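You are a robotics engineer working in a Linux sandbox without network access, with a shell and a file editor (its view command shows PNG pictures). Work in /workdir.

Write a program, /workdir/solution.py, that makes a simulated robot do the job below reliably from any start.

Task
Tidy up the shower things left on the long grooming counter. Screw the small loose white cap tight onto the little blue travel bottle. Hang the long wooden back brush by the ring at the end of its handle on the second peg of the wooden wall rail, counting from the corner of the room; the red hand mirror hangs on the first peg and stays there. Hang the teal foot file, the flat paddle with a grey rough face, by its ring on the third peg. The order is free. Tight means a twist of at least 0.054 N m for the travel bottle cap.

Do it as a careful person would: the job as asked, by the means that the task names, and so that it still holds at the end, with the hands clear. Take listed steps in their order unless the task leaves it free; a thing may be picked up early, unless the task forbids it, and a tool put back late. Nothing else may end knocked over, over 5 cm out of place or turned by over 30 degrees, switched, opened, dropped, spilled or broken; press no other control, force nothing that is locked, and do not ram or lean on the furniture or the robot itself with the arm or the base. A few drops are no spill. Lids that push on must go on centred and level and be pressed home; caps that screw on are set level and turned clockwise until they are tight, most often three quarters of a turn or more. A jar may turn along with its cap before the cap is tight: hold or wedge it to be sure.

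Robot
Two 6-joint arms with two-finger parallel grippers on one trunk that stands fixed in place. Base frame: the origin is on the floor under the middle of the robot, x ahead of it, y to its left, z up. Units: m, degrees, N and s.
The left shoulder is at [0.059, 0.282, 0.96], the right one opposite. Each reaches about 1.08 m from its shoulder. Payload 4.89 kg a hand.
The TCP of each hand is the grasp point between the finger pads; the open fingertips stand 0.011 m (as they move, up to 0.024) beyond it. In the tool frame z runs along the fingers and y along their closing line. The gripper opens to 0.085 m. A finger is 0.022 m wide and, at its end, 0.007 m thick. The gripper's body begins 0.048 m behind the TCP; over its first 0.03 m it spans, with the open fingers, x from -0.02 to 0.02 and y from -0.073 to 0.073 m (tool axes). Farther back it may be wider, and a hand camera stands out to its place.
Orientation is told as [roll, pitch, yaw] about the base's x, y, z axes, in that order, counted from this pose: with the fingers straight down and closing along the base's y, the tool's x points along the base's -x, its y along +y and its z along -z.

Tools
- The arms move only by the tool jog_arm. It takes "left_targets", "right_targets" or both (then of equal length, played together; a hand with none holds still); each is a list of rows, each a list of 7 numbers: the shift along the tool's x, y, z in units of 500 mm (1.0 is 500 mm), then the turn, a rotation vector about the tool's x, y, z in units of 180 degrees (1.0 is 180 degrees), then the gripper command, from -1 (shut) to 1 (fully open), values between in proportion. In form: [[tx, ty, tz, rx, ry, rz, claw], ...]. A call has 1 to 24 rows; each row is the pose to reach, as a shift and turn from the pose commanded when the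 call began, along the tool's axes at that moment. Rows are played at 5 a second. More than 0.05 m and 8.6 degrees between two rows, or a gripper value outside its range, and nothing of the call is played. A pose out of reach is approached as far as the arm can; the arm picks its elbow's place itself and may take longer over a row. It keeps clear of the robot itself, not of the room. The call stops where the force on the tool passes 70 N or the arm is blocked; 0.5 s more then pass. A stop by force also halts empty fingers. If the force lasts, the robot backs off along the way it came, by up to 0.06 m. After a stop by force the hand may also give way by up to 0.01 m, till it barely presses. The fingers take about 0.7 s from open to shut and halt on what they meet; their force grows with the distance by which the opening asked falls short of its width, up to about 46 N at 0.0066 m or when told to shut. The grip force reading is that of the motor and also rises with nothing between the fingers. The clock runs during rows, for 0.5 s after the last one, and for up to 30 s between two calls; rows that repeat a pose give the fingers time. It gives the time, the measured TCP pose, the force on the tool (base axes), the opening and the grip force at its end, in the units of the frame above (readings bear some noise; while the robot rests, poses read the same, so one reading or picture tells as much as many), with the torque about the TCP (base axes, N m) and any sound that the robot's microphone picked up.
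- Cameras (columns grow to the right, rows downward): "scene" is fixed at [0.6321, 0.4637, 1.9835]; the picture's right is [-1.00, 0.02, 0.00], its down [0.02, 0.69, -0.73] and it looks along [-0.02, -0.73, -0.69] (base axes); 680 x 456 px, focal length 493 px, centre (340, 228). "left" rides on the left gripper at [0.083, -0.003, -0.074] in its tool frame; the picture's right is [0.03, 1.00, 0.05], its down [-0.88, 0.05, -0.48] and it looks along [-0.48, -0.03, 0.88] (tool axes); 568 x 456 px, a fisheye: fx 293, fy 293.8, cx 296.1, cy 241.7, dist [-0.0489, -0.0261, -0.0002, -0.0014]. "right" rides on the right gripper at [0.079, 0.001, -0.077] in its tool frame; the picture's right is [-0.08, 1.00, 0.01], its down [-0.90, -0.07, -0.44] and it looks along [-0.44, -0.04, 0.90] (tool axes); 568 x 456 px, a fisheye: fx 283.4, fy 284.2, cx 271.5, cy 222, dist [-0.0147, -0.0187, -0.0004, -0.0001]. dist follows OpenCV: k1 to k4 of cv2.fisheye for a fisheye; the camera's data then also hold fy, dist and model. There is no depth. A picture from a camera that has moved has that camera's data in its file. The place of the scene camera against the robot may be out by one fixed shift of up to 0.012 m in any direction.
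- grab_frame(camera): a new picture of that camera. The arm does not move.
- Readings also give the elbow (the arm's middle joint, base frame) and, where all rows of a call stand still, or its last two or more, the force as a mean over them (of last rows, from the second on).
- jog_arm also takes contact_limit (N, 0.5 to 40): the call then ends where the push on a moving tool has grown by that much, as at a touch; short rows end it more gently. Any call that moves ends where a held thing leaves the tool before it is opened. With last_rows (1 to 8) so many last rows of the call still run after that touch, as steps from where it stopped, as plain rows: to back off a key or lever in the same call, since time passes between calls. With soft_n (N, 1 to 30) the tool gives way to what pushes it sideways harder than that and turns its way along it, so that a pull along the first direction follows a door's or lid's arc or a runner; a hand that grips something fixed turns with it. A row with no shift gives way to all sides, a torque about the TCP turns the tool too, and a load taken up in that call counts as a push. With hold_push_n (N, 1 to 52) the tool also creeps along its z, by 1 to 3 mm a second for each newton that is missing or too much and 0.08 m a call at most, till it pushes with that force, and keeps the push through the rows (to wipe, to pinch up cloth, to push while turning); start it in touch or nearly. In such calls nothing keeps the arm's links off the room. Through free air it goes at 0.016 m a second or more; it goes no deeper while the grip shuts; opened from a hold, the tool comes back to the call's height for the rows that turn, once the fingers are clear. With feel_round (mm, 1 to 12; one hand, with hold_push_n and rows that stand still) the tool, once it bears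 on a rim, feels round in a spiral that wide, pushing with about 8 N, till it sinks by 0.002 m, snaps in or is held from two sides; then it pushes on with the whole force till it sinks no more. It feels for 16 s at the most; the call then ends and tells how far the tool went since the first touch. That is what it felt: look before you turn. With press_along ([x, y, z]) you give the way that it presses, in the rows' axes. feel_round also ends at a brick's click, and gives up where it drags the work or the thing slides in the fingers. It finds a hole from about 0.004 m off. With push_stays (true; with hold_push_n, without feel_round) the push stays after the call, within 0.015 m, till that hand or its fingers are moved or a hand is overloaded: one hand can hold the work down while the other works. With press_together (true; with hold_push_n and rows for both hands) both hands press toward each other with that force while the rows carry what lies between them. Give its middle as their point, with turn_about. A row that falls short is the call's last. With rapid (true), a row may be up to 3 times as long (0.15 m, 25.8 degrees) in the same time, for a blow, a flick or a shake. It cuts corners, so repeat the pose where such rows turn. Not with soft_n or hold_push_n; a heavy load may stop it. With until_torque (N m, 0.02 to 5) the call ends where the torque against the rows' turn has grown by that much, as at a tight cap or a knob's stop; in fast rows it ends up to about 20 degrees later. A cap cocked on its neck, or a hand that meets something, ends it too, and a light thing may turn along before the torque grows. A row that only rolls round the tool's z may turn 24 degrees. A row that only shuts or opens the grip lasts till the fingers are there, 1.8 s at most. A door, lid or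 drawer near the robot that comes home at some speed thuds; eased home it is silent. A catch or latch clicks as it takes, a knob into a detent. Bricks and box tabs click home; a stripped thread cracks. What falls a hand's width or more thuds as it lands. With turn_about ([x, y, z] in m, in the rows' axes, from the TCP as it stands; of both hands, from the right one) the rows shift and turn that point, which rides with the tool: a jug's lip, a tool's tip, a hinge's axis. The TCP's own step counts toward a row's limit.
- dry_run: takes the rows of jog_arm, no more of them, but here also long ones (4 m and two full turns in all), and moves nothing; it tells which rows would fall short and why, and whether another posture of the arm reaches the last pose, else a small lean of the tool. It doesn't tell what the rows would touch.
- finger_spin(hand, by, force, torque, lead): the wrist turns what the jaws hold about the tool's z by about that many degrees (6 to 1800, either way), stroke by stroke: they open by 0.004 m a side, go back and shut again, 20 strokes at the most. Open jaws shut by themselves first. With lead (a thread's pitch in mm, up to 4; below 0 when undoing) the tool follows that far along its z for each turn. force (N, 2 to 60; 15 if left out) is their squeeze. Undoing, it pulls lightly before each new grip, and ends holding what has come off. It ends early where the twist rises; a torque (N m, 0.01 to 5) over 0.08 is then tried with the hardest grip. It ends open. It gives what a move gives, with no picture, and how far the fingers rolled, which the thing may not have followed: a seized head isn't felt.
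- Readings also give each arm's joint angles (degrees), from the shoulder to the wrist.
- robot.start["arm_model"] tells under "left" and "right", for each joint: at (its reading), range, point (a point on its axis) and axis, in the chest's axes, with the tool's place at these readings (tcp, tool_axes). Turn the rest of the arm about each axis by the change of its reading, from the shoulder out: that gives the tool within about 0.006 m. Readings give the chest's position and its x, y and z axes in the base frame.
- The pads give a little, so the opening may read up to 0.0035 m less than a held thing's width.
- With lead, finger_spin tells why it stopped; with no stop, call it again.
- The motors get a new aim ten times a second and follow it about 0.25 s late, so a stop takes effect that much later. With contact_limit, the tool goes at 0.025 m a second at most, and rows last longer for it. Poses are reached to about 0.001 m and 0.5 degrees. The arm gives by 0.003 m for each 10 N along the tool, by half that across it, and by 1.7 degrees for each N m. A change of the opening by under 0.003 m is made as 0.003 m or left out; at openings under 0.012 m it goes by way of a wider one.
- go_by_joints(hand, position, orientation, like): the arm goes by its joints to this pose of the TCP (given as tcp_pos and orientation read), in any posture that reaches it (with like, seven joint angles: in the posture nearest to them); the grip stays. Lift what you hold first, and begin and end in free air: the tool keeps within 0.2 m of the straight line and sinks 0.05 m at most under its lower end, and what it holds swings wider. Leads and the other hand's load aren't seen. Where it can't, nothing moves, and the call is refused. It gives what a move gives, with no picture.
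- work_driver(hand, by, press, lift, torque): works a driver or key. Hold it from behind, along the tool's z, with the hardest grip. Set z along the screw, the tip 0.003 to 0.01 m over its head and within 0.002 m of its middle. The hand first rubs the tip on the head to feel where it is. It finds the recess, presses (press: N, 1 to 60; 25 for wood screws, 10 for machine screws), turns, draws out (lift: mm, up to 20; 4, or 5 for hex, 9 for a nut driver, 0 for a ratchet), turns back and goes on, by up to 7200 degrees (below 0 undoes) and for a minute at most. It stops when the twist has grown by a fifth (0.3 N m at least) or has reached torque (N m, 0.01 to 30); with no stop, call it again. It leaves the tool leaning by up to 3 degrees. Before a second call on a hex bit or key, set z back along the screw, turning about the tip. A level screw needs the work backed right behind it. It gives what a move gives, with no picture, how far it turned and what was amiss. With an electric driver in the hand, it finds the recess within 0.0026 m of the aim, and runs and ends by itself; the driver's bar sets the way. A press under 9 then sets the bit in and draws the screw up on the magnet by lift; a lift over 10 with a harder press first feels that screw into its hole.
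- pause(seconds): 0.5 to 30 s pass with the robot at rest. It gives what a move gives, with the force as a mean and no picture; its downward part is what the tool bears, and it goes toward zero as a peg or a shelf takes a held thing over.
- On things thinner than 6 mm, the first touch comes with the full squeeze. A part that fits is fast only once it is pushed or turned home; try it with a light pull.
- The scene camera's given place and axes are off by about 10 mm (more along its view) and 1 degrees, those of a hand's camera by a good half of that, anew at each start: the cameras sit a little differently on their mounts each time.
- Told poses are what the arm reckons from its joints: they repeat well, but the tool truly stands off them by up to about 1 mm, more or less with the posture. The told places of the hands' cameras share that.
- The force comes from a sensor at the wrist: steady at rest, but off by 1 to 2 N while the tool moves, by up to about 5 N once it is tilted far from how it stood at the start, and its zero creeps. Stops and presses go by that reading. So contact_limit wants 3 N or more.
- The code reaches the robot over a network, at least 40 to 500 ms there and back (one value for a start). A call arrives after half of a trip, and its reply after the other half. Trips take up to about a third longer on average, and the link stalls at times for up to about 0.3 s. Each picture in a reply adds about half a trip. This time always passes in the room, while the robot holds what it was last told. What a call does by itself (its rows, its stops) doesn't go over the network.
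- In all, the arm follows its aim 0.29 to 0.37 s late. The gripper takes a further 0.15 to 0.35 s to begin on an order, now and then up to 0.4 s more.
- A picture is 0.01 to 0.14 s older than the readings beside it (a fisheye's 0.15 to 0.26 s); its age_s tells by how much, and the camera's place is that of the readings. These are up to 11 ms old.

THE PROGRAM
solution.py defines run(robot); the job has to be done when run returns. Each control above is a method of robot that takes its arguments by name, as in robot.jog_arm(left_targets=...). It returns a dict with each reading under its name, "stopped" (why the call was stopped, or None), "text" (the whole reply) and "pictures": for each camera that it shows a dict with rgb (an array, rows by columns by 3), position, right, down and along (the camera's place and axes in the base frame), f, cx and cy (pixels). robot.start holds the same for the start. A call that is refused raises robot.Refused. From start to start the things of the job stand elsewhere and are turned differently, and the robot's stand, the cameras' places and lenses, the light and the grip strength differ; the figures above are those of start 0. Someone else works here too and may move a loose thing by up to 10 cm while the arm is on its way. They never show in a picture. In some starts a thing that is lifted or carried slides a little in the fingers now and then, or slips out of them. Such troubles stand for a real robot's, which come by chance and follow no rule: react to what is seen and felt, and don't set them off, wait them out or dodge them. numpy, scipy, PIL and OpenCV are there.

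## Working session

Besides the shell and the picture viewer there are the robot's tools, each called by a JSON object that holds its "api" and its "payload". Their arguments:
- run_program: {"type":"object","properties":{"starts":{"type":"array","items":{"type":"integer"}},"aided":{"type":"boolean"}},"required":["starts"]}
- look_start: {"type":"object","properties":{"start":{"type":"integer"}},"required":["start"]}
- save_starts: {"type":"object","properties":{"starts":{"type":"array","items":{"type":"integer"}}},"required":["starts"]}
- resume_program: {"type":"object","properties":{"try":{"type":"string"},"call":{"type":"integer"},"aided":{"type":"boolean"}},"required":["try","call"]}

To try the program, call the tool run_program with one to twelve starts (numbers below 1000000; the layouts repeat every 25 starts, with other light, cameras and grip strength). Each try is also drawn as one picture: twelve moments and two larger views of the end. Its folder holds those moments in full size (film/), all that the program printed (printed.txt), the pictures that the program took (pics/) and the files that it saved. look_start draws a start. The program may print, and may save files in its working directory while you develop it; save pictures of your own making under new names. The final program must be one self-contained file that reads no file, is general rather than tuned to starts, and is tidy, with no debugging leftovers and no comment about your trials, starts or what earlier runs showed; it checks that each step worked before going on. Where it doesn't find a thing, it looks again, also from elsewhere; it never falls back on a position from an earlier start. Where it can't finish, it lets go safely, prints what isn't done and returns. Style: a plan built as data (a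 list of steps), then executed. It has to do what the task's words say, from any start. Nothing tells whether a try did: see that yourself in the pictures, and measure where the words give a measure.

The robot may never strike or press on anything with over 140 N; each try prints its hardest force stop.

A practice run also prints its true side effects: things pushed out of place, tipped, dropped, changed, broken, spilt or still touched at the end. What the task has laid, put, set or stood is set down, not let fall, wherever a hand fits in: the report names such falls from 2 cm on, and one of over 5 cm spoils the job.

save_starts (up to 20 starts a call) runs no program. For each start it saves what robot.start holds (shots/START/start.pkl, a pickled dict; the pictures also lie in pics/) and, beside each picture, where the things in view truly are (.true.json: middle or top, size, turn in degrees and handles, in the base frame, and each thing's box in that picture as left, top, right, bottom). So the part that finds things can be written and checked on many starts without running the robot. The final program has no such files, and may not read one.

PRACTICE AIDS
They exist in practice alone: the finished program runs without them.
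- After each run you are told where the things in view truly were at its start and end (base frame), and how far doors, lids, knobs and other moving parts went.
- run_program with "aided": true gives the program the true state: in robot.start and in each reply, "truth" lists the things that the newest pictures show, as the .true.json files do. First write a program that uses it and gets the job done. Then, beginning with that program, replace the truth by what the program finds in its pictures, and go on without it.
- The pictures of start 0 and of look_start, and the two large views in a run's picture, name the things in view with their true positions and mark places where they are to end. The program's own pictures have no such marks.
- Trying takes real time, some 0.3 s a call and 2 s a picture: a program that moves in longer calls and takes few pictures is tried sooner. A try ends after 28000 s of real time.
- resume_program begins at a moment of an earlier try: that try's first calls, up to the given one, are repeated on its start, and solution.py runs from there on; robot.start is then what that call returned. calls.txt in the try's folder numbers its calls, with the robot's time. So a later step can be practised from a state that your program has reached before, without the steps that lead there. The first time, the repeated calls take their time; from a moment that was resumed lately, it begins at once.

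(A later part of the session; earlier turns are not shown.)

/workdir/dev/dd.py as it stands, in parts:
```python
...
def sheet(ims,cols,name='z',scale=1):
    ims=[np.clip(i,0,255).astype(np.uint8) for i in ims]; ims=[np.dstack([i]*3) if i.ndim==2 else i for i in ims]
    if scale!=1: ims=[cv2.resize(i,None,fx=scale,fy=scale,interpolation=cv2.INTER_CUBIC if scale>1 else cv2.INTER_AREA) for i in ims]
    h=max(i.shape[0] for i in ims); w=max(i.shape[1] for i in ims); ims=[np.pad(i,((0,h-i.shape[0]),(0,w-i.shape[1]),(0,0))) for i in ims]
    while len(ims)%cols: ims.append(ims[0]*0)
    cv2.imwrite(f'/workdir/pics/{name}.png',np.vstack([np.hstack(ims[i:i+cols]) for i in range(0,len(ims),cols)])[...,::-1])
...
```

```bash
cd /workdir; cat dev/p6_job.py | sed -n 380,760p; cat dev/p7_plan.py
```

```text
            to = self.tipped_over(to, laid.place, bottle)
        self.blocked.append(carry(thing.place, -X * from_ring))
        self.take(thing, grasp, in_view=False)
        self.blocked.clear()
        self.rise(CARRY)
        middle = carry(self.right.tool, self.load.ends).mean(axis=0)
        if self.glide(carry(self.room, (0.14, 0.42, 0.15)) - middle, contact_limit=6):
            raise Setback(f"the {thing.shape.name} met something on its way")
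        self.travel(shifted(to, UP * 0.13))
        self.set_down(self.right.within_reach(to))

    def drag_by_head(self, thing, bottle):
        """Presses the shut fingertips on a long thing's head and draws it toward the clear middle of the counter."""
        self.blocked.clear()
        head = carry(thing.place, -X * (thing.shape.length - 0.04)) + UP * 0.012
        toward = bearing(self.hub(0)[:3, 3] - head)
        pull = heading(toward) * 0.13
        for lean, aside in itertools.product(range(14, 55, 5), (0, 15, -15, 30, -30)):
            press = frame(head, turn(heading(toward + aside + 90), lean) @ -UP, UP) @ pose(-UP * FINGERTIPS)
            if self.has_room(*(shifted(press, by) for by in (UP * 0.05, -UP * 0.005, pull))):
                break
        else:
            raise Setback(f"the {thing.shape.name} cannot be reached")
        if not all(clear_of(tool, bottle) for tool in line(press, shifted(press, pull))):
            self.clear_bottle_from(head, 0.42)
        self.right.opening, self.overview = 0.0, {}
        self.travel(shifted(press, UP * 0.11 + pull / 2))
        self.right.move(shifted(press, UP * 0.04), 0.02)
        if not self.right.move(shifted(press, -UP * 0.01), 0.003, contact_limit=3):
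            raise Setback(f"the {thing.shape.name} was not felt")
        down = -self.right.tool[2, :3]
        self.right.move(shifted(self.right.tool, pull), 0.006, hold_push_n=4, press_along=down.tolist())
        self.rise(CARRY)

    def pick_by_handle(self, shape):
        def hover(sighting):
            return above(carry(sighting.place, -X * (shape.grasp + 0.02)), HOVER, bearing(sighting.place[:3, 0]))

        for _ in range(5):
            thing, bottle = self.find(shape), find_on_counter(self.survey(), BOTTLE.name, self.room)
            if self.handle_grasp(thing, None) is not None:
                thing = self.follow(thing, hover)
                again = bottle and find_on_counter([self.look()], BOTTLE.name, self.room, bottle)
                bottle = again if again and again.shape.round else bottle
            grasp = self.handle_grasp(thing, bottle)
            if grasp is not None:
                self.take(thing, grasp)
                self.rise(CARRY)
                return
            if self.handle_grasp(thing, None) is not None:
                self.clear_bottle_from(hover(thing)[:3, 3])
            self.bring_into_the_open(thing, bottle)
        raise Setback(f"the {shape.name} cannot be reached")

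    # Hanging

    def measure_ring(self):
        """Finds anew how the ring lies in the hand, since it may have slid or sagged."""
        view, held = self.look(), self.load.held
        self.check_load()
        found = find_in_hand(view, held)
        if found.support < 0.7:
            raise Setback(f"the ring of the {held.shape.name} is not to be seen in the hand")
        held.place = np.linalg.inv(view.tool) @ found.place

    def holding_at(self, place):
        return place @ np.linalg.inv(self.load.held.place)

    def threading_way(self, peg):
        """Ring poses before the ball, just past it and on the shaft, as square and upright as the arm can hold them."""
        attitudes = itertools.product(np.arange(0, 46, 1.5), range(8, 33, 4), (0, -6, 8, 16))
        for attitude in sorted(attitudes, key=lambda a: np.hypot(*a[:2]) ** 2 / 40 + 0.3 * a[1] + 0.5 * abs(a[2])):
            over_ball = ring_on(peg, 0, *attitude)
            way = [over_ball @ pose(UP * 0.03), over_ball @ pose(-UP * 0.003), ring_on(peg, 0.031, *attitude)]
            if self.right.reaches(*map(self.holding_at, way)) and self.right.posture(self.holding_at(way[0]))[5] < 0:
                return way
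        raise Setback("the peg is out of reach")

    def thread(self, peg):
        """Passes the ring over the peg and lowers it; tells whether the peg bears it, and backs out if not."""
        self.measure_ring()
        before, past, home = map(self.holding_at, self.threading_way(peg))
        self.right.move(before, 0.015)
        self.right.play(line(before, past, 0.003) + line(past, home, 0.004), contact_limit=6)
        depth = -carry(np.linalg.inv(peg) @ self.right.tool, self.load.held.point)[1]
        level = self.right.tool
        if depth > 0.016 and self.right.move(shifted(level, -UP * 0.016), 0.0015, contact_limit=3):
            return True
        self.right.play(line(self.right.tool, level, 0.004) + line(level, before, 0.006))
        return False

    def leave_hanging(self, peg):
        """Opens the fingers, eases the handle between them to the plumb, and backs away."""
        tool = self.right.tool
        ring = tool @ self.load.held.place
        pivot, slant = pose(ring[:3, 3], peg[:3, :3]), np.degrees(np.arcsin(ring[:3, 0] @ peg[:3, 0]))
        eased = (pivot @ pose(axes=turn(UP, yaw) @ turn(Y, -slant * share)) @ np.linalg.inv(pivot) @ tool
                 for share, yaw in itertools.product(np.linspace(1, 0, 11), (0, 4, 8)))
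        self.let_go()
        self.right.move(next(filter(self.right.reaches, eased), tool), 0.004, 3)
        self.right.move(self.right.within_reach(self.right.tool @ pose(-UP * 0.1)), 0.012)

    def look_at_rail(self, peg):
        return self.look_from(peg @ looking_at_wall(np.array([-0.12, 0.16, 0.02]), 40, 10))

    def hang(self, shape, number):
        peg = self.pegs[number]
        if shape.name not in self.unhung and any(hangs_on(self.look_at_rail(peg), peg) for _ in range(2)):
            return
        self.unhung.add(shape.name)
        self.pick_by_handle(shape)
        self.travel(self.hub(180, 0.16))
        self.travel(self.hub(-90))
        self.measure_ring()
        before = self.holding_at(self.threading_way(peg)[0])
        to_front = carry(np.linalg.inv(peg), self.hub(-90)[:3, 3])[0]
        self.travel(shifted(before, peg[:3, :3] @ (to_front + 0.02, 0.09, 0)))
        self.right.move(before, 0.03)
        if not any(self.thread(peg @ pose(0.003 * nudge)) for nudge in (0 * X, 0 * X, X, -X, UP, -UP)):
            raise Setback(f"the {shape.name} did not go onto its peg")
        self.unhung.remove(shape.name)
        self.leave_hanging(peg)
        if not any(hangs_on(self.look(), peg) for _ in range(3)):
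            raise Setback(f"the {shape.name} is not to be seen on its peg")

    # Small things

    def pick_from_above(self, thing, bottle):
        if thing.shape.round:
            rolls = sorted(range(-135, 91, 15), key=lambda roll: abs(roll - self.right.joints[5]))
            grasps = [self.over(thing.point, FINGERTIPS + 0.002, roll) for roll in rolls]
        else:
            yaws = bearing(thing.place[:3, 0]) + self.in_turn(180, 0)
            grasps = [above(thing.point, FINGERTIPS + 0.002, yaw) for yaw in yaws]
        grasps = list(filter(self.has_room, grasps))
        if not grasps:
            raise Setback(f"the {thing.shape.name} cannot be reached")
        grasp = next((grasp for grasp in grasps if clear_of(grasp, bottle)), None)
        if grasp is None:
            self.clear_bottle_from(thing.point)
        self.take(thing, grasp)
        self.rise(CARRY)
        self.check_load()

    def tipping_way(self, shape, spot, toward, bottle):
        """The hand's poses before and after it tips a thing on the spot toward a direction; None without room."""
        swept = spot + np.outer(np.linspace(-0.18, 0.18, 13), toward)
        if (bottle and np.linalg.norm(swept - bottle.point, axis=1).min() < 0.09
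                or carry(np.linalg.inv(self.room), swept)[:, 0].max() > 0.24):
            return None
        ahead, axis = toward * (0.0065 if shape.round else 0.0015), np.cross(UP, toward)
        edge = spot + toward * (BOTTLE_HEIGHT / 2 if shape is LYING_BOTTLE else 0)
        for camera_side, lean in self.in_turn((1, -53), (-1, -37)):
            hand = frame(ahead + UP * (FINGERTIPS - 0.0025), -UP, toward * camera_side)
            before = on_corner(pose(spot, turn(axis, lean)) @ hand, spot[2] + 0.0015)
            tipped = pose(spot - toward * shape.width / 2, turn(axis, 90)) @ shifted(before, -edge)
            after = max(tipped, on_corner(tipped, spot[2] + 0.0035), key=lambda tool: tool[2, 3])
            way = [before] + line(before, after)
            if all(self.has_room(tool, last, shifted(tool, UP * 0.1)) for last, tool in zip([before] + way, way)):
                return before, after
        return None

    def tip(self, thing, toward, bottle=None):
        """Tips a thing by a quarter turn, a round one any way; where there is no room, lays it where there is."""
        def any_way(spot, directions):
            return next(((direction, way) for direction in directions
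                         if (way := self.tipping_way(thing.shape, spot, direction, bottle))), None)

        here = any_way(thing.point, spokes(12) if thing.shape.round else [toward])
        if here:
            before, after = here[1]
            self.take(thing, before, in_view=thing.shape is not LYING_BOTTLE)
            self.right.move(shifted(before, UP * 0.02), 0.01)
            self.right.move(shifted(after, UP * 0.02), angle=5)
            self.set_down(after)
        else:
            spot = self.bare_spot(self.hub(0)[:3, 3], 0.05, lambda point: any_way(point, spokes(12)))
            way = turn(UP, 0 if thing.shape.round else bearing(any_way(spot, spokes(12))[0]) - bearing(toward))
            self.pick_from_above(thing, bottle)
            to = pose(spot, way) @ shifted(self.load.taken_at, -thing.point)
            self.travel(shifted(to, UP * 0.1))
            self.set_down(self.right.within_reach(to))

    # Moving the bottle

    def find_bottle(self):
        """The bottle's sighting; its home is where it last stood before it was moved or fell."""
        bottle = self.find(BOTTLE)
        if bottle.shape is LYING_BOTTLE:
            self.moved.add(BOTTLE.name)
        if self.bottle_home is None or BOTTLE.name not in self.moved:
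            self.bottle_home = bottle.point
        return bottle

    def upright_bottle(self):
        for _ in range(4):
            bottle = self.find_bottle()
            if bottle.shape is LYING_BOTTLE:
                bottle = self.follow(bottle, lambda seen: self.over(seen.point, CARRY, 0))
            if bottle.shape is not LYING_BOTTLE:
                return bottle
            self.tip(bottle, bottle.place[:3, 0])
        raise Setback("the bottle does not come to stand")

    def side_hold(self, spot):
        """The left hand's pose round a bottle that stands at the spot."""
        along = unit(heading(bearing(spot - self.left.shoulder)) - UP * 0.325)
        return frame(spot + UP * 0.043 - along * 0.01, along, UP)

    def can_cap_at(self, spot):
        hold = self.side_hold(spot) @ pose(UP * 0.01)
        return self.left.reaches(hold) and self.right.reaches(self.over(spot, HOVER, 0))

    def carry_bottle(self, to):
        """Takes the bottle from above, carries it just clear of the counter and stands it at the spot."""
        bottle = self.follow(self.upright_bottle(), lambda seen: self.over(seen.point, CARRY, 0))
        way = (to - bottle.point) * (1, 1, 0)
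        grasps = (self.over(bottle.point, 0.05, 0) @ pose(axes=turn(Y, -lean)) @ pose(-UP * 0.013)
                  for lean in range(0, 25, 4))
        grasp = next((grasp for grasp in grasps
                      if self.right.reaches(shifted(grasp, UP * 0.06), shifted(grasp, way + UP * 0.06))), None)
        if grasp is None:
            raise Setback("the bottle is out of reach")
        self.take(bottle, grasp)
        self.right.move(shifted(grasp, UP * 0.016), 0.006)
        if self.right.move(shifted(grasp, way + UP * 0.016), 0.005, contact_limit=5):
            raise Setback("the bottle met something on its way")
        self.check_load()
        self.set_down(shifted(grasp, way))
        if self.find_again(replace(bottle, place=pose(to)), self.look()).shape is LYING_BOTTLE:
            raise Setback("the bottle has fallen over")

    def shift_bottle(self, suits):
        near = self.upright_bottle().point
        self.carry_bottle(self.bare_spot(near, 0.04, lambda spot: suits(spot) and self.can_cap_at(spot)))

    def clear_bottle_from(self, point, distance=0.11):
        self.shift_bottle(lambda spot: np.linalg.norm((spot - point)[:2]) > distance)
        raise Setback("the bottle had to be moved out of the way first")

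    def bring_bottle_within_reach(self):
        if not self.can_cap_at(self.upright_bottle().point):
            self.shift_bottle(lambda spot: self.can_cap_at(spot + 0.02 * heading(bearing(spot))))

    def put_bottle_back(self):
        if BOTTLE.name in self.moved and np.linalg.norm(self.upright_bottle().point - self.bottle_home) > 0.02:
            self.carry_bottle(self.bottle_home)

    # Capping

    def inspect_cap(self, bottle):
        """Measures the cap from two opposite sides; gives its sighting and the way that its open end faces."""
        cap = (self.seek(CAP) or bottle) if CAP.name in self.moved else self.find(CAP)
        if np.linalg.norm(cap.point - bottle.point) < 0.045:
            self.clear_bottle_from(cap.point)
        cap = self.follow(cap, lambda seen: self.over(seen.point, HOVER, self.in_turn(60, 90, 120)[0]))
        yaw = bearing((self.right.tool if cap.shape.round else cap.place)[:3, 0])
        away = 0 if cap.shape.round else self.in_turn(0.06, 0.025)[0]
        views = [self.look_from(above(cap.point, HOVER, yaw + half) @ pose(X * away)) for half in (0, 180)]
        cap = best_fit(views, [cap], (0.01, 0.01, 0.003, 0, 0, 0 if cap.shape.round else 8, 0.03))
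        if cap.support < 0.42:
            raise Setback("the cap is not where it was")
        if cap.shape.round:
            mouth = UP if cap.shape is UPTURNED_CAP else -UP
        else:
            ends = [hollowness(view, cap.place @ frame(UP * CAP_RADIUS + end * CAP_HEIGHT / 2, end, UP))
                    for view, end in zip(views, (X, -X))]
            mouth = cap.place[:3, 0] * np.sign(ends[0] - ends[1])
        cap.place[2, 3] = self.room[2, 3]
        return cap, mouth

    def hold_bottle(self, bottle):
        """Puts the left hand round the bottle, with the right one watching from above."""
        roll = self.in_turn(-130, -155, -105)[0]
        bottle = self.follow(bottle, lambda seen: self.over(seen.point, CARRY, roll) @ pose(-X * 0.01))
        if bottle.shape is LYING_BOTTLE or not self.can_cap_at(bottle.point):
            raise Setback("the bottle does not stand within reach")
        hold = self.side_hold(bottle.point)
        self.travel(shifted(hold, UP * 0.05) @ pose(-UP * 0.1), self.left)
        self.left.move(hold @ pose(-UP * 0.06), 0.02)
        self.confirm(bottle)
        if self.left.move(hold, 0.005, contact_limit=6):
            raise Setback("the left hand met something on its way to the bottle")
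        self.left.grip(bottle.squeeze)
        view = self.look()
        view.open[:] = True
        held = fit([view], replace(bottle, shape=between_fingers(bottle.shape)), (0.003, 0.003, 0, 0, 0, 0, 0))
        if self.left.read("width") < self.left.opening + 0.0015 or held.support < 0.4:
            raise Setback("the left hand missed the bottle")
        self.bottle = held

    def release_bottle(self):
        self.bottle = None
        if self.left_rest is not None and gap(self.left.tool, self.left_rest)[0] > 0.02:
            self.left.grip(0.05)
            self.left.move(self.left.tool @ pose(-UP * 0.07), 0.01)
            self.left.move(shifted(self.left.tool, UP * 0.08))
            self.left.swing(self.left.posture(self.left_rest))

    def on_neck(self, height, roll):
        return self.over(self.bottle.point, BOTTLE_HEIGHT * self.bottle.size + height, roll)

    def screw(self, degrees, angle, **options):
        return self.right.move(self.right.tool @ pose(UP * PITCH * degrees / 360, turn(UP, degrees)),
                               angle=angle, **options)

    def start_thread(self):
        """Feels the cap onto the neck and turns it; tells whether it then stands a light pull."""
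        self.check_load()
        over = self.on_neck(0.036, ROLL_STOP) @ pose(-self.load.held.point * (1, 1, 0))
        self.right.move(over, 0.01)
        if not self.right.move(shifted(over, -UP * 0.022), 0.001, contact_limit=3):
            raise Setback("the bottle's neck was not felt")
        self.right.play([self.right.tool] * 3, hold_push_n=6, feel_round=4)
        self.screw(110, 8, hold_push_n=6)
        low = self.right.tool
        engaged = self.right.move(shifted(low, UP * (over[2, 3] - low[2, 3])), 0.0008, contact_limit=5)
        if engaged:
            self.bottle.place[:2, 3] = low[:2, 3]
        return engaged

    def put_cap_on(self, bottle):
        for _ in range(6):
            cap, mouth = self.inspect_cap(bottle)
            if mouth[2] < -0.5:
                break
            self.tip(cap, mouth, bottle)
        else:
            raise Setback("the cap does not come to stand on its mouth")
        self.pick_from_above(cap, bottle)
        self.hold_bottle(bottle)
        if not any(self.start_thread() for _ in range(3)):
            raise Setback("the cap did not take the thread")
        self.let_go()

    def twist(self):
        """The torque against clockwise turning, as a mean of some readings at rest."""
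        readings = []
        for _ in range(3):
            self.rest()
            readings.append(self.right.read("moment")[2])
        return np.mean(readings)

    def tighten_cap(self):
        for _ in range(8):
            self.right.move(self.on_neck(0.016, ROLL_STOP), 0.005)
            self.right.grip(0.0)
            if abs(self.right.read("width") - 2 * CAP_RADIUS) > 0.004:
                raise Setback("the cap is not on the bottle")
            idle = self.twist()
            if self.screw(46, 2, until_torque=0.1) or self.screw(46, 2, until_torque=0.1):
                for _ in range(12):
                    self.screw(1.5, 1.5)
                    if self.right.read("moment")[2] - idle > 2.5 * TIGHT and self.twist() - idle > 2 * TIGHT:
                        return
            self.right.grip(0.032)
        raise Setback("the cap did not get tight")

    def close_bottle(self):
        self.bring_bottle_within_reach()
        bottle = self.upright_bottle()
        if bottle.shape is CAPPED_BOTTLE:
            self.hold_bottle(bottle)
            self.right.move(self.on_neck(0.04, ROLL_STOP))
        else:
            self.put_cap_on(bottle)
        self.tighten_cap()
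        self.let_go()
        self.rise(CARRY)
        bottle = replace(bottle, place=self.bottle.place)
        self.release_bottle()
        if self.find_again(bottle, self.look()).shape is not CAPPED_BOTTLE:
            raise Setback("the cap is not to be seen on the bottle")
@dataclass(frozen=True)
class Step:
    name: str
    action: object
    arguments: tuple = ()
    needs: str = None
    tries: int = 24


PLAN = [
    Step("park the left arm", Job.park_left),
    Step("find the counter", Job.find_counter),
    Step("calibrate the camera", Job.calibrate, needs="find the counter"),
    Step("feel the counter's height", Job.touch_counter, needs="calibrate the camera"),
    Step("picture the counter", Job.picture_counter, needs="calibrate the camera"),
    Step("find the pegs", Job.find_pegs, needs="calibrate the camera"),
    Step("hang the back brush", Job.hang, (BRUSH, 2), needs="find the pegs"),
    Step("hang the foot file", Job.hang, (FILE, 3), needs="find the pegs"),
    Step("screw the cap on", Job.close_bottle, needs="calibrate the camera"),
    Step("put the bottle back", Job.put_bottle_back, needs="calibrate the camera"),
    Step("see that the back brush still hangs", Job.hang, (BRUSH, 2), needs="hang the back brush"),
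    Step("see that the foot file still hangs", Job.hang, (FILE, 3), needs="hang the foot file"),
]


def attempt(job, name, action, *arguments):
    try:
        action(job, *arguments)
    except (Setback, job.robot.Refused, ValueError, IndexError, cv2.error) as trouble:
        print(f"{name}: {trouble}")
        return False
    return True


def run(robot):
    job, done, ready = Job(robot), [None], True
    for step in PLAN:
        for retry in range(step.tries if step.needs in done else 0):
            job.retry = retry
            if ready and attempt(job, step.name, step.action, *step.arguments):
                done.append(step.name)
                break
            ready = job.room is None or attempt(job, "recover", Job.recover) or job.load is None
    undone = [step.name for step in PLAN if step.name not in done]
    print("Not done: " + ", ".join(undone) if undone else "All done.")
```

```bash
cd /workdir; cat dev/p0_head.py dev/p5_arm.py; cat dev/dd.py; for s in 14 15 16 17 18 19 23; do echo $s $(ls runs/032_start$s/pics/*.png | tail -4); done
```

```text
"""Caps the travel bottle and hangs the back brush and the foot file on the wall rail.

The right hand does the looking and the carrying; the left hand holds the bottle for the last twist.
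Lengths are in metres, angles in degrees. The room frame has its origin on the counter where the front
edge meets the rail's wall, with x into the counter, y out of that wall and z up.
"""
import copy
import itertools
from dataclasses import dataclass, replace

import cv2
import numpy as np
from scipy import ndimage
from scipy.optimize import least_squares
from scipy.spatial.transform import Rotation

X, Y, UP = np.eye(3)
FINGERS_DOWN = np.diag([-1.0, 1.0, -1.0])
EYE = np.array([0.08, 0.0, -0.077])
FINGERTIPS = 0.023
MIRROR = np.diag([1.0, -1.0, 1.0])
LIGHT, RED, BLUE = range(3)
COUNTER = (-0.03, 0.6), (0.02, 1.05)


class Setback(Exception):
    """A step did not come out as it should."""
KEEP_OUT = {
    "counter and what lies on it": [(-0.04, 0.0, -1.0), (1.0, 3.0, 0.085)],
    "wall": [(-0.06, -0.3, -1.0), (1.0, 0.0, 2.0)],
    "rail": [(0.05, 0.0, 0.42), (0.52, 0.09, 0.53)],
    "mirror": [(0.37, 0.0, 0.25), (0.52, 0.075, 0.42)],
    BRUSH.name: [(0.27, 0.0, 0.14), (0.38, 0.085, 0.42)],
    FILE.name: [(0.18, 0.0, 0.27), (0.27, 0.07, 0.42)],
    "appliances and wall cabinets": [(0.44, 0.0, 0.0), (1.0, 3.0, 2.0)],
    "jugs and tall bottles": [(0.17, 0.82, 0.0), (1.0, 3.0, 0.22)],
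}


class Arm:
    """One arm with its readings and its ways of moving."""

    def __init__(self, robot, readings, side):
        self.robot, self.readings, self.side = robot, readings, side
        self.chain = Chain(robot.start, side)
        self.shoulder = self.chain.root @ self.chain.flip
        self.opening = self.read("width")

    def read(self, name):
        return self.readings[f"{self.side}_{name}"]

    @property
    def tool(self):
        axes = Rotation.from_euler("xyz", self.read("orientation"), degrees=True).as_matrix()
        return pose(self.read("tcp_pos"), axes @ FINGERS_DOWN)

    @property
    def joints(self):
        return np.delete(self.read("joint angles"), 2)

    def posture(self, tool):
        return self.chain.inverse(tool, np.sign(self.joints[4]))

    def reaches(self, *tools):
        """Whether the poses leave the elbow bent, the hand clear of the forearm and the roll short of its stops."""
        postures = [self.posture(tool) for tool in tools]
        return all(joints is not None and joints[2] > 14 and abs(joints[4]) < 151 and abs(joints[5]) < 171
                   and np.abs(joints - postures[0]).max() < 90 for joints in postures)

    def within_reach(self, tool):
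        """The pose, drawn toward the shoulder and turned about the vertical as far as is needed to reach it."""
        inward = heading(bearing(self.shoulder - tool[:3, 3]))
        for back, yaw in sorted(itertools.product(range(40), range(-8, 9)), key=lambda change: np.hypot(*change)):
            near = yawed(shifted(tool, inward * 0.005 * back), 3 * yaw)
            if self.reaches(near):
                return near
        raise Setback(f"a place is out of the {self.side} hand's reach")

    def play(self, poses, **options):
        """Goes through the poses; tells whether a limit on contact or torque ended the move."""
        goal = poses[-1]
        poses = [between for leg in zip([self.tool] + poses, poses) for between in line(*leg, 0.045, 8.2)]
        while poses:
            start = self.tool
            steps = np.linalg.inv(start) @ list(itertools.takewhile(lambda p: gap(start, p)[1] < 150, poses[:24]))
            rows = [[*step[:3, 3] / 0.5, *Rotation.from_matrix(step[:3, :3]).as_rotvec() / np.pi,
                     min(self.opening / 0.0425 - 1, 1)] for step in steps]
            self.readings.update(self.robot.jog_arm(**{f"{self.side}_targets": np.array(rows).tolist()}, **options))
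            stopped = self.readings["stopped"]
            if stopped and ("asked" in stopped or "feel_round" in options):
                return True
            if stopped or "out of reach" in self.readings["text"]:
                raise Setback(stopped or f"the {self.side} hand fell short of {goal[:3, 3].round(2)}")
            poses = poses[len(steps):]
        return False

    def move(self, goal, step=0.04, angle=7.5, **options):
        return self.play(line(self.tool, goal, step, angle), **options)

    def grip(self, opening):
        self.opening = opening
        self.play([self.tool])

    def postures_to(self, joints, count):
        start = self.posture(self.tool)
        return np.linspace(self.joints if start is None else start, joints, count)

    def swing(self, joints, step=0.04, angle=7.5):
        """Turns all joints evenly to the given angles."""
        fine = [self.chain.forward(between) for between in self.postures_to(joints, 300)]
        poses = fine[:1]
        for now, after in zip(fine, fine[1:]):
            if np.any(np.greater(gap(poses[-1], after), (step, angle))):
                poses.append(now)
        self.play(poses[1:] + fine[-1:])

    def change_posture(self, joints):
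        tool = self.chain.forward(joints)
        angles = Rotation.from_matrix(tool[:3, :3] @ FINGERS_DOWN).as_euler("xyz", degrees=True)
        self.readings.update(self.robot.go_by_joints(hand=self.side, like=np.insert(joints, 2, 0).tolist(),
                                                     position=tool[:3, 3].tolist(), orientation=angles.tolist()))
        if np.abs(self.joints - joints).max() > 10:
            raise Setback(f"the {self.side} arm did not take its posture")

    def clearances(self, joints, room, load=()):
        """The room between each box to keep out of and each part of the arm, or point of a load in the tool's axes."""
        _, elbow, wrist, centre, across, z, x = self.chain.bones(joints)
        tcp = centre + self.chain.hand * z
        balls = [(elbow, 0.07), (elbow + 0.138 * across, 0.07), ((elbow + wrist) / 2, 0.045), (wrist, 0.06),
                 (wrist + self.chain.offset * across, 0.06), (centre, 0.06), (tcp - 0.09 * z, 0.06),
                 (tcp - 0.1 * z + 0.07 * x, 0.035), (tcp, 0.02)]
        balls += [(carry(frame(tcp, z, x), point), 0.03) for point in load]
        points = carry(np.linalg.inv(room), [point for point, _ in balls])[:, None]
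        low, high = np.swapaxes(list(KEEP_OUT.values()), 0, 1)
        beyond = np.maximum(low - points, points - high)
        distance = np.linalg.norm(np.maximum(beyond, 0), axis=2) + np.minimum(beyond.max(axis=2), 0)
        return distance - [[radius] for _, radius in balls]

    def has_room(self, tool, room, absent=()):
        """Whether the arm reaches the pose and keeps out of the boxes there; the hand may go down to the counter."""
        if not self.reaches(tool):
            return False
        rooms = self.clearances(self.posture(tool), room)[:, [name not in absent for name in KEEP_OUT]]
        return rooms[:6, 0].min() > -0.02 and rooms[:, 1:].min() > 0.005

    def way_is_clear(self, goal, room, load):
        """Whether a swing to the pose keeps out of the boxes, or at least goes no deeper than its ends lie."""
        rooms = np.array([self.clearances(joints, room, load)
                          for joints in self.postures_to(self.posture(goal), 25)])
        return np.all(rooms > np.minimum(np.minimum(rooms[0], rooms[-1]), 0) - 0.012)
import pickle,cv2,numpy as np
np.set_printoptions(precision=1,suppress=True,linewidth=220)
STARTS=[0,1,2,3,4,5,6,8,9,10,12,13]
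def ld(s,n,run='013'): return pickle.load(open(f'/workdir/runs/{run}_start{s}/{n}.pkl','rb'))
def things(s):
    out={}
    for n in 'B1 B2 B3 B4 R1 R3 c0'.split(): out.update({t['name']:t for t in ld(s,n)['truth']})
    return out
def get(T,k): return next((v for n,v in T.items() if k in n),None)
def sheet(ims,cols,name='z',scale=1):
    ims=[np.clip(i,0,255).astype(np.uint8) for i in ims]; ims=[np.dstack([i]*3) if i.ndim==2 else i for i in ims]
    if scale!=1: ims=[cv2.resize(i,None,fx=scale,fy=scale,interpolation=cv2.INTER_CUBIC if scale>1 else cv2.INTER_AREA) for i in ims]
    h=max(i.shape[0] for i in ims); w=max(i.shape[1] for i in ims); ims=[np.pad(i,((0,h-i.shape[0]),(0,w-i.shape[1]),(0,0))) for i in ims]
    while len(ims)%cols: ims.append(ims[0]*0)
    cv2.imwrite(f'/workdir/pics/{name}.png',np.vstack([np.hstack(ims[i:i+cols]) for i in range(0,len(ims),cols)])[...,::-1])
def views(s,names):
    import sol
    c=pickle.load(open('/workdir/dev/cal.pkl','rb'))[s]
    return [sol.View(ld(s,n)['pic'],c['mount2']) for n in names.split()]
def true_place(s,key):
    import sol
    t=get(things(s),key); c=np.array(t['centre']); c[2]=ld(s,'start')['room'][2,3]
    if 'brush' in key or 'file' in key:
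        u=-sol.heading(t['yaw']); return sol.frame(c+u*(t['size'][0]/2-0.018)+sol.UP*0.0045,sol.UP,u)
    return sol.pose(c)
def overlay(v,shape,f,k=3,pad=12):
    import sol
    _,p,n=sol.traced(v,shape,f); lo=np.clip(p.min(0).astype(int)-pad,0,[560,450]); hi=np.maximum(p.max(0).astype(int)+pad,lo+5)
    im=cv2.resize(v.rgb[lo[1]:hi[1],lo[0]:hi[0]].astype(np.uint8),None,fx=k,fy=k,interpolation=cv2.INTER_CUBIC)
    for q in (p-lo+0.5)*k-0.5: cv2.circle(im,(int(round(q[0])),int(round(q[1]))),1,(255,0,0),-1)
    return im
def lp(run,n):
    import glob
    d=pickle.load(open(glob.glob(f'/workdir/runs/{run}/p{int(n):03d}.pkl')[0],'rb')); d['pic']['rgb']=cv2.imdecode(d['pic']['rgb'],1); return d
def view(run,n):
    import sol
    d=lp(run,n); v=sol.View(d['pic'],np.zeros(6) if d['mount'] is None else d['mount'],d['tool']); v.d=d; return v
def shots(run,label):
    import re
    L=open(f'/workdir/runs/{run}/log.txt').read(); L=L[L.index('SHOTS '+label):]
    return [view(run,n) for n in re.findall(r'^(\d+) PIC',L,re.M)[:10]]
def truth_of(vs,key): return get({t['name']:t for v in vs for t in v.d['truth']},key)
14 runs/032_start14/pics/205_right.png runs/032_start14/pics/243_right.png runs/032_start14/pics/246_right.png runs/032_start14/pics/249_right.png
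15 runs/032_start15/pics/371_right.png runs/032_start15/pics/406_right.png runs/032_start15/pics/409_right.png runs/032_start15/pics/412_right.png
16 runs/032_start16/pics/290_right.png runs/032_start16/pics/327_right.png runs/032_start16/pics/330_right.png runs/032_start16/pics/333_right.png
17 runs/032_start17/pics/750_right.png runs/032_start17/pics/785_right.png runs/032_start17/pics/788_right.png runs/032_start17/pics/791_right.png
18 runs/032_start18/pics/349_right.png runs/032_start18/pics/359_right.png runs/032_start18/pics/363_right.png runs/032_start18/pics/366_right.png
19 runs/032_start19/pics/223_right.png runs/032_start19/pics/259_right.png runs/032_start19/pics/263_right.png runs/032_start19/pics/266_right.png
23 runs/032_start23/pics/202_right.png runs/032_start23/pics/239_right.png runs/032_start23/pics/242_right.png runs/032_start23/pics/245_right.png
```

```bash
cd /workdir/dev; cat > v32.py <<'E'
import dd,glob,cv2,sys
run=sys.argv[1]
ims=[]
for s in sys.argv[2:]:
    fs=sorted(glob.glob(f'/workdir/runs/{run}_start{s}/pics/*_right.png'),key=lambda f:int(f.split('/')[-1].split('_')[0]))
    im=cv2.imread(fs[-3])[...,::-1].copy()
    im=cv2.resize(im[40:340,130:430],None,fx=1.3,fy=1.3,interpolation=cv2.INTER_CUBIC)
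    cv2.putText(im,s,(5,25),0,0.9,(255,0,0),2); ims.append(im)
dd.sheet(ims,4)
E
python3 v32.py 032 14 15 16 17 18 19 20 21 22 23 24
```

```text
(no output)
```

View /workdir/pics/z.png

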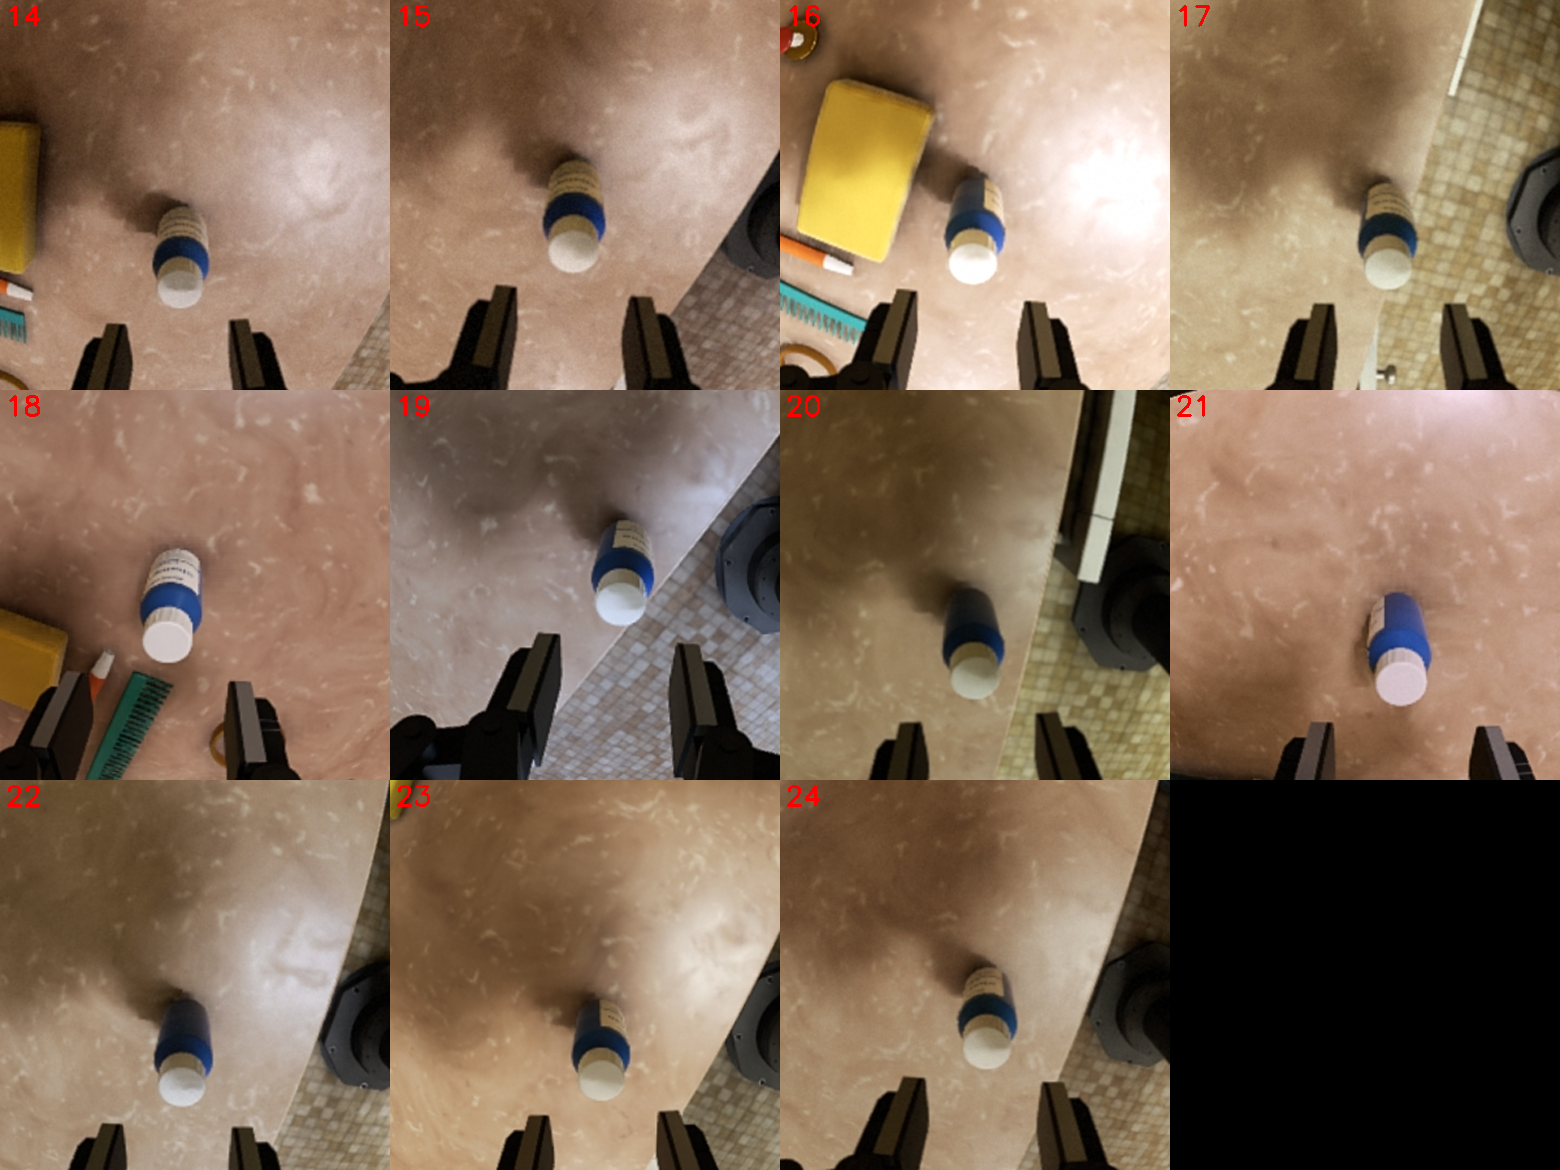

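```bash
cd /workdir; ls runs/032_start15 runs/032_start15/film; ls runs/032_start15/pics | grep png | tr '\n' ' '; echo; sed -n 285,345p runs/032_start15/calls.txt | cut -c1-220
```

```text
runs/032_start15:
calls.txt
film
film.png
pics
printed.txt
solution.py

runs/032_start15/film:
00_0s.png
01_26s.png
02_64s.png
03_88s.png
04_113s.png
05_167s.png
06_208s.png
07_296s.png
08_375s.png
09_473s.png
10_656s.png
11_711s.png
000_left.png 000_right.png 000_scene.png 006_right.png 010_right.png 014_right.png 018_right.png 022_right.png 026_right.png 030_right.png 037_right.png 041_right.png 045_right.png 049_right.png 053_right.png 060_right.png 064_right.png 068_right.png 072_right.png 076_right.png 083_right.png 087_right.png 091_right.png 094_right.png 098_right.png 105_right.png 108_right.png 112_right.png 115_right.png 119_right.png 133_right.png 137_right.png 140_right.png 143_right.png 147_right.png 150_right.png 153_right.png 157_right.png 160_right.png 165_right.png 167_right.png 171_right.png 179_right.png 184_right.png 193_right.png 198_right.png 201_right.png 204_right.png 208_right.png 212_right.png 214_right.png 219_right.png 228_right.png 231_right.png 234_right.png 237_right.png 242_right.png 244_right.png 248_right.png 256_right.png 260_right.png 269_right.png 273_right.png 276_right.png 280_right.png 283_right.png 286_right.png 289_right.png 294_right.png 298_right.png 304_right.png 309_right.png 313_right.png 330_right.png 334_right.png 337_right.png 340_right.png 344_right.png 347_right.png 352_right.png 356_right.png 362_right.png 366_right.png 371_right.png 406_right.png 409_right.png 412_right.png 
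285 551.4 s pause
286 551.7 s grab_frame
287 555.4 s jog_arm
288 556.7 s pause
289 557.0 s grab_frame
290 561.5 s jog_arm
291 562.8 s pause
292 563.2 s grab_frame
293 566.3 s jog_arm
294 567.6 s pause
295 567.9 s grab_frame
296 575.7 s jog_arm
297 577.0 s jog_arm
298 578.4 s pause
299 578.7 s grab_frame
300 580.9 s jog_arm
301 582.2 s pause
302 582.5 s grab_frame
303 587.6 s jog_arm
304 589.5 s jog_arm
305 590.8 s pause
306 591.1 s grab_frame
307 592.4 s jog_arm
308 593.9 s jog_arm
309 595.2 s pause
310 595.5 s grab_frame
311 599.2 s jog_arm
312 601.0 s jog_arm
313 604.0 s jog_arm
314 606.7 s jog_arm
315 608.0 s pause
316 608.3 s grab_frame
317 614.0 s jog_arm
318 615.7 s jog_arm
319 617.0 s pause
320 617.4 s grab_frame
321 620.8 s jog_arm
322 622.6 s jog_arm
323 623.9 s pause
324 624.1 s grab_frame
325 626.0 s jog_arm
326 629.5 s jog_arm
327 632.6 s jog_arm
328 636.3 s jog_arm
329 639.3 s jog_arm
330 641.0 s jog_arm
331 644.8 s jog_arm
332 646.6 s jog_arm
333 647.9 s pause
334 649.2 s pause
335 650.5 s pause
336 656.0 s jog_arm
337 661.5 s jog_arm
338 662.9 s jog_arm
339 666.3 s jog_arm
340 668.0 s jog_arm
341 669.4 s pause
342 670.8 s pause
343 672.1 s pause
344 677.6 s jog_arm
345 682.0 s jog_arm
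```

```bash
cd /workdir; cat runs/032_start17/printed.txt; ls runs/032_start17/pics | grep png | tr '\n' ' '; grep -n -i "left the tool\|stopped" runs/032_start17/calls.txt | cut -c1-200 | head -30
```

```text
hang the back brush: stopped in row 11 (right hand): the held thing left the tool; the commanded pose is now the measured one
hang the foot file: stopped in row 10 (right hand): the held thing left the tool; the commanded pose is now the measured one
hang the foot file: stopped in row 5 (right hand): the held thing left the tool; the commanded pose is now the measured one
hang the foot file: stopped in row 5 (right hand): the held thing left the tool; the commanded pose is now the measured one
screw the cap on: the cap has slipped
screw the cap on: the cap is not where it was
All done.
000_left.png 000_right.png 000_scene.png 006_right.png 010_right.png 014_right.png 018_right.png 022_right.png 025_right.png 029_right.png 045_right.png 048_right.png 052_right.png 055_right.png 059_right.png 062_right.png 066_right.png 070_right.png 073_right.png 078_right.png 082_right.png 084_right.png 089_right.png 098_right.png 101_right.png 105_right.png 108_right.png 112_right.png 115_right.png 119_right.png 122_right.png 126_right.png 129_right.png 132_right.png 136_right.png 139_right.png 142_right.png 147_right.png 149_right.png 154_right.png 162_right.png 169_right.png 178_right.png 181_right.png 185_right.png 188_right.png 191_right.png 196_right.png 198_right.png 202_right.png 211_right.png 214_right.png 218_right.png 221_right.png 225_right.png 228_right.png 232_right.png 240_right.png 249_right.png 252_right.png 255_right.png 258_right.png 262_right.png 265_right.png 268_right.png 271_right.png 274_right.png 278_right.png 281_right.png 284_right.png 287_right.png 290_right.png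 299_right.png 303_right.png 306_right.png 309_right.png 312_right.png 315_right.png 319_right.png 322_right.png 325_right.png 328_right.png 331_right.png 334_right.png 337_right.png 341_right.png 350_right.png 353_right.png 356_right.png 359_right.png 362_right.png 366_right.png 369_right.png 372_right.png 375_right.png 378_right.png 381_right.png 384_right.png 387_right.png 391_right.png 408_right.png 411_right.png 414_right.png 418_right.png 421_right.png 423_right.png 427_right.png 435_right.png 438_right.png 442_right.png 445_right.png 448_right.png 450_right.png 454_right.png 461_right.png 466_right.png 474_right.png 477_right.png 480_right.png 483_right.png 486_right.png 490_right.png 493_right.png 497_right.png 501_right.png 507_right.png 512_right.png 517_right.png 530_right.png 533_right.png 536_right.png 540_right.png 544_right.png 547_right.png 551_right.png 555_right.png 567_right.png 570_right.png 573_right.png 576_right.png 580_right.png 583_right.png 587_right.png 593_right.png 604_right.png 607_right.png 610_right.png 613_right.png 618_right.png 621_right.png 625_right.png 630_right.png 641_right.png 645_right.png 648_right.png 651_right.png 655_right.png 658_right.png 662_right.png 666_right.png 672_right.png 675_right.png 678_right.png 682_right.png 686_right.png 689_right.png 693_right.png 698_right.png 709_right.png 713_right.png 716_right.png 719_right.png 723_right.png 726_right.png 730_right.png 734_right.png 740_right.png 745_right.png 750_right.png 785_right.png 788_right.png 791_right.png 
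```

```bash
cd /workdir/dev; cat > vp.py <<'E'
import dd,cv2,sys
run,cols,scale=sys.argv[1],int(sys.argv[2]),float(sys.argv[3])
ims=[]
for n in sys.argv[4:]:
    im=cv2.imread(f'/workdir/runs/{run}/pics/{int(n):03d}_right.png')[...,::-1].copy()
    cv2.putText(im,n,(5,30),0,1.0,(255,0,0),2); ims.append(im)
dd.sheet(ims,cols,scale=scale)
E
python3 vp.py 032_start15 4 0.7 283 286 289 294 298 304 309 313 330 334 337 340 344 347 352 356
```

```text
(no output)
```

View /workdir/pics/z.png

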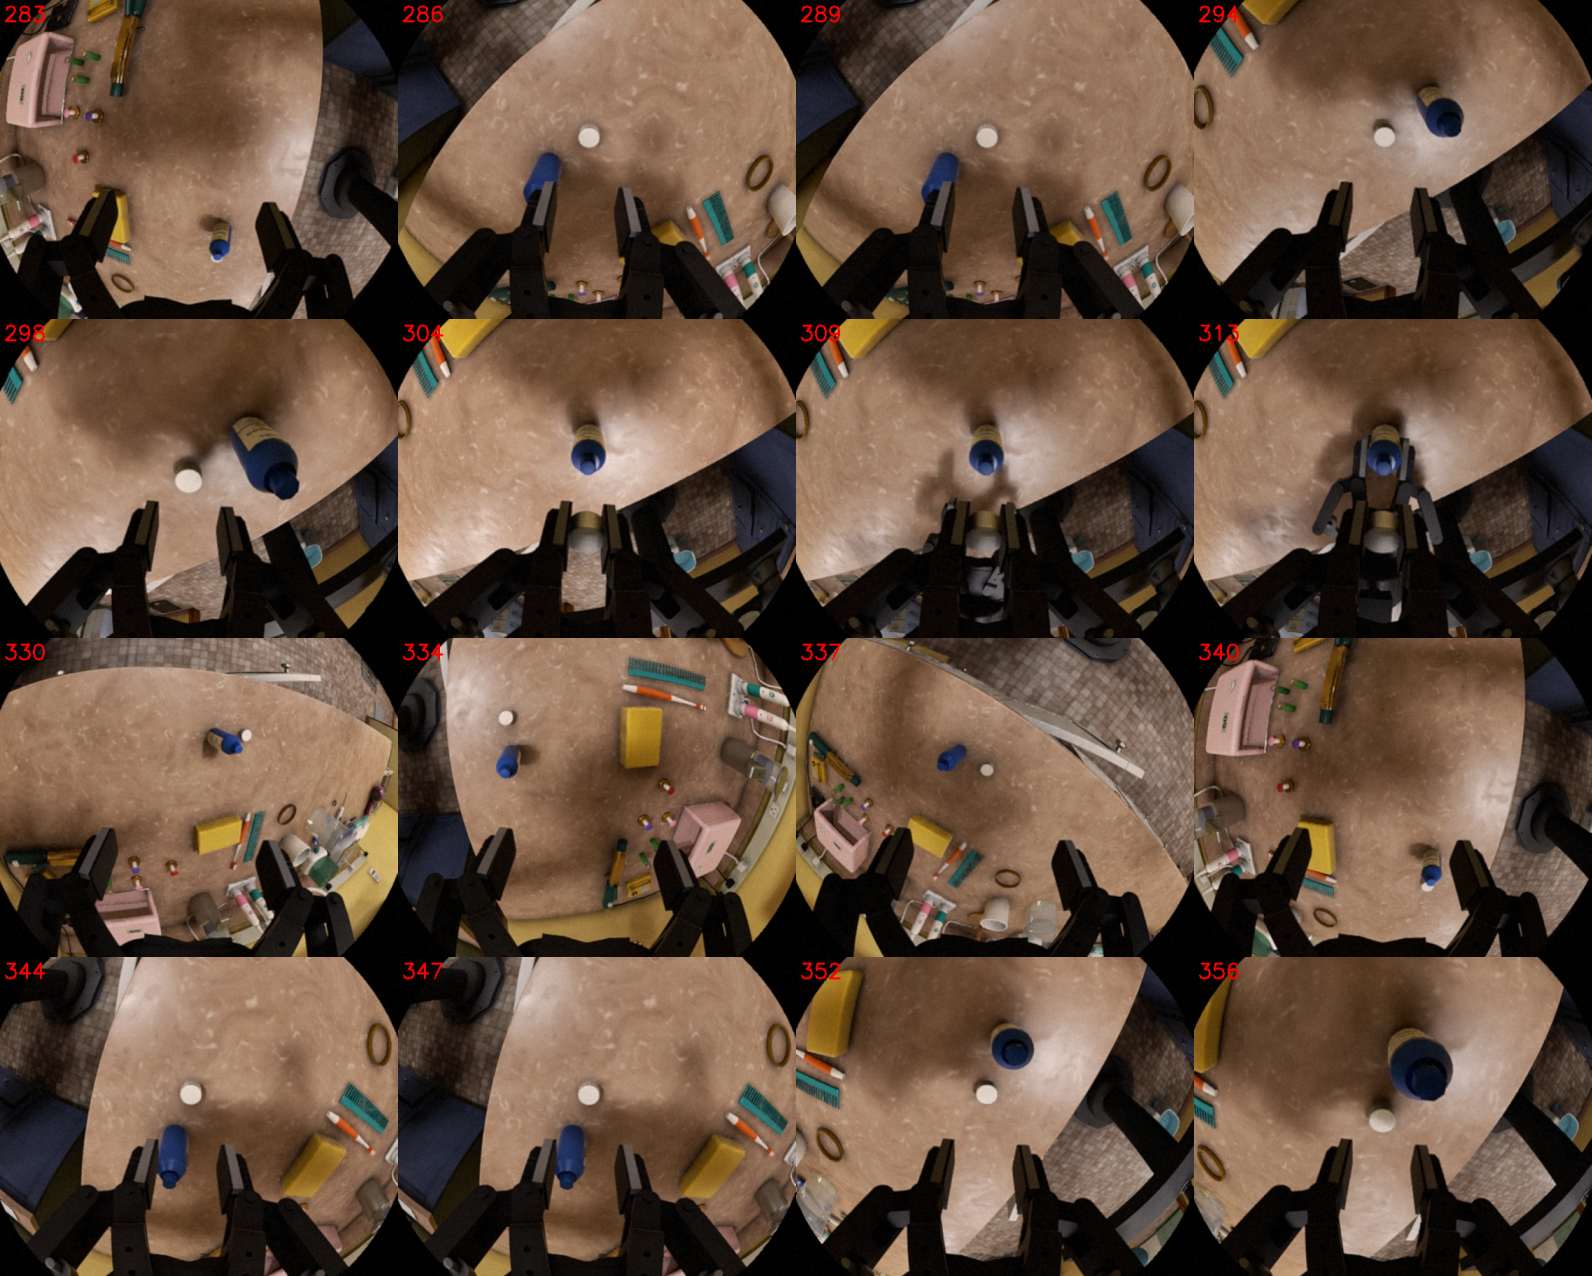

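```bash
cd /workdir/dev; python3 vp.py 032_start17 4 0.7 45 48 52 55 122 126 129 132 274 278 281 284 325 328 331 334 375 378 381 384
```

```text
(no output)
```

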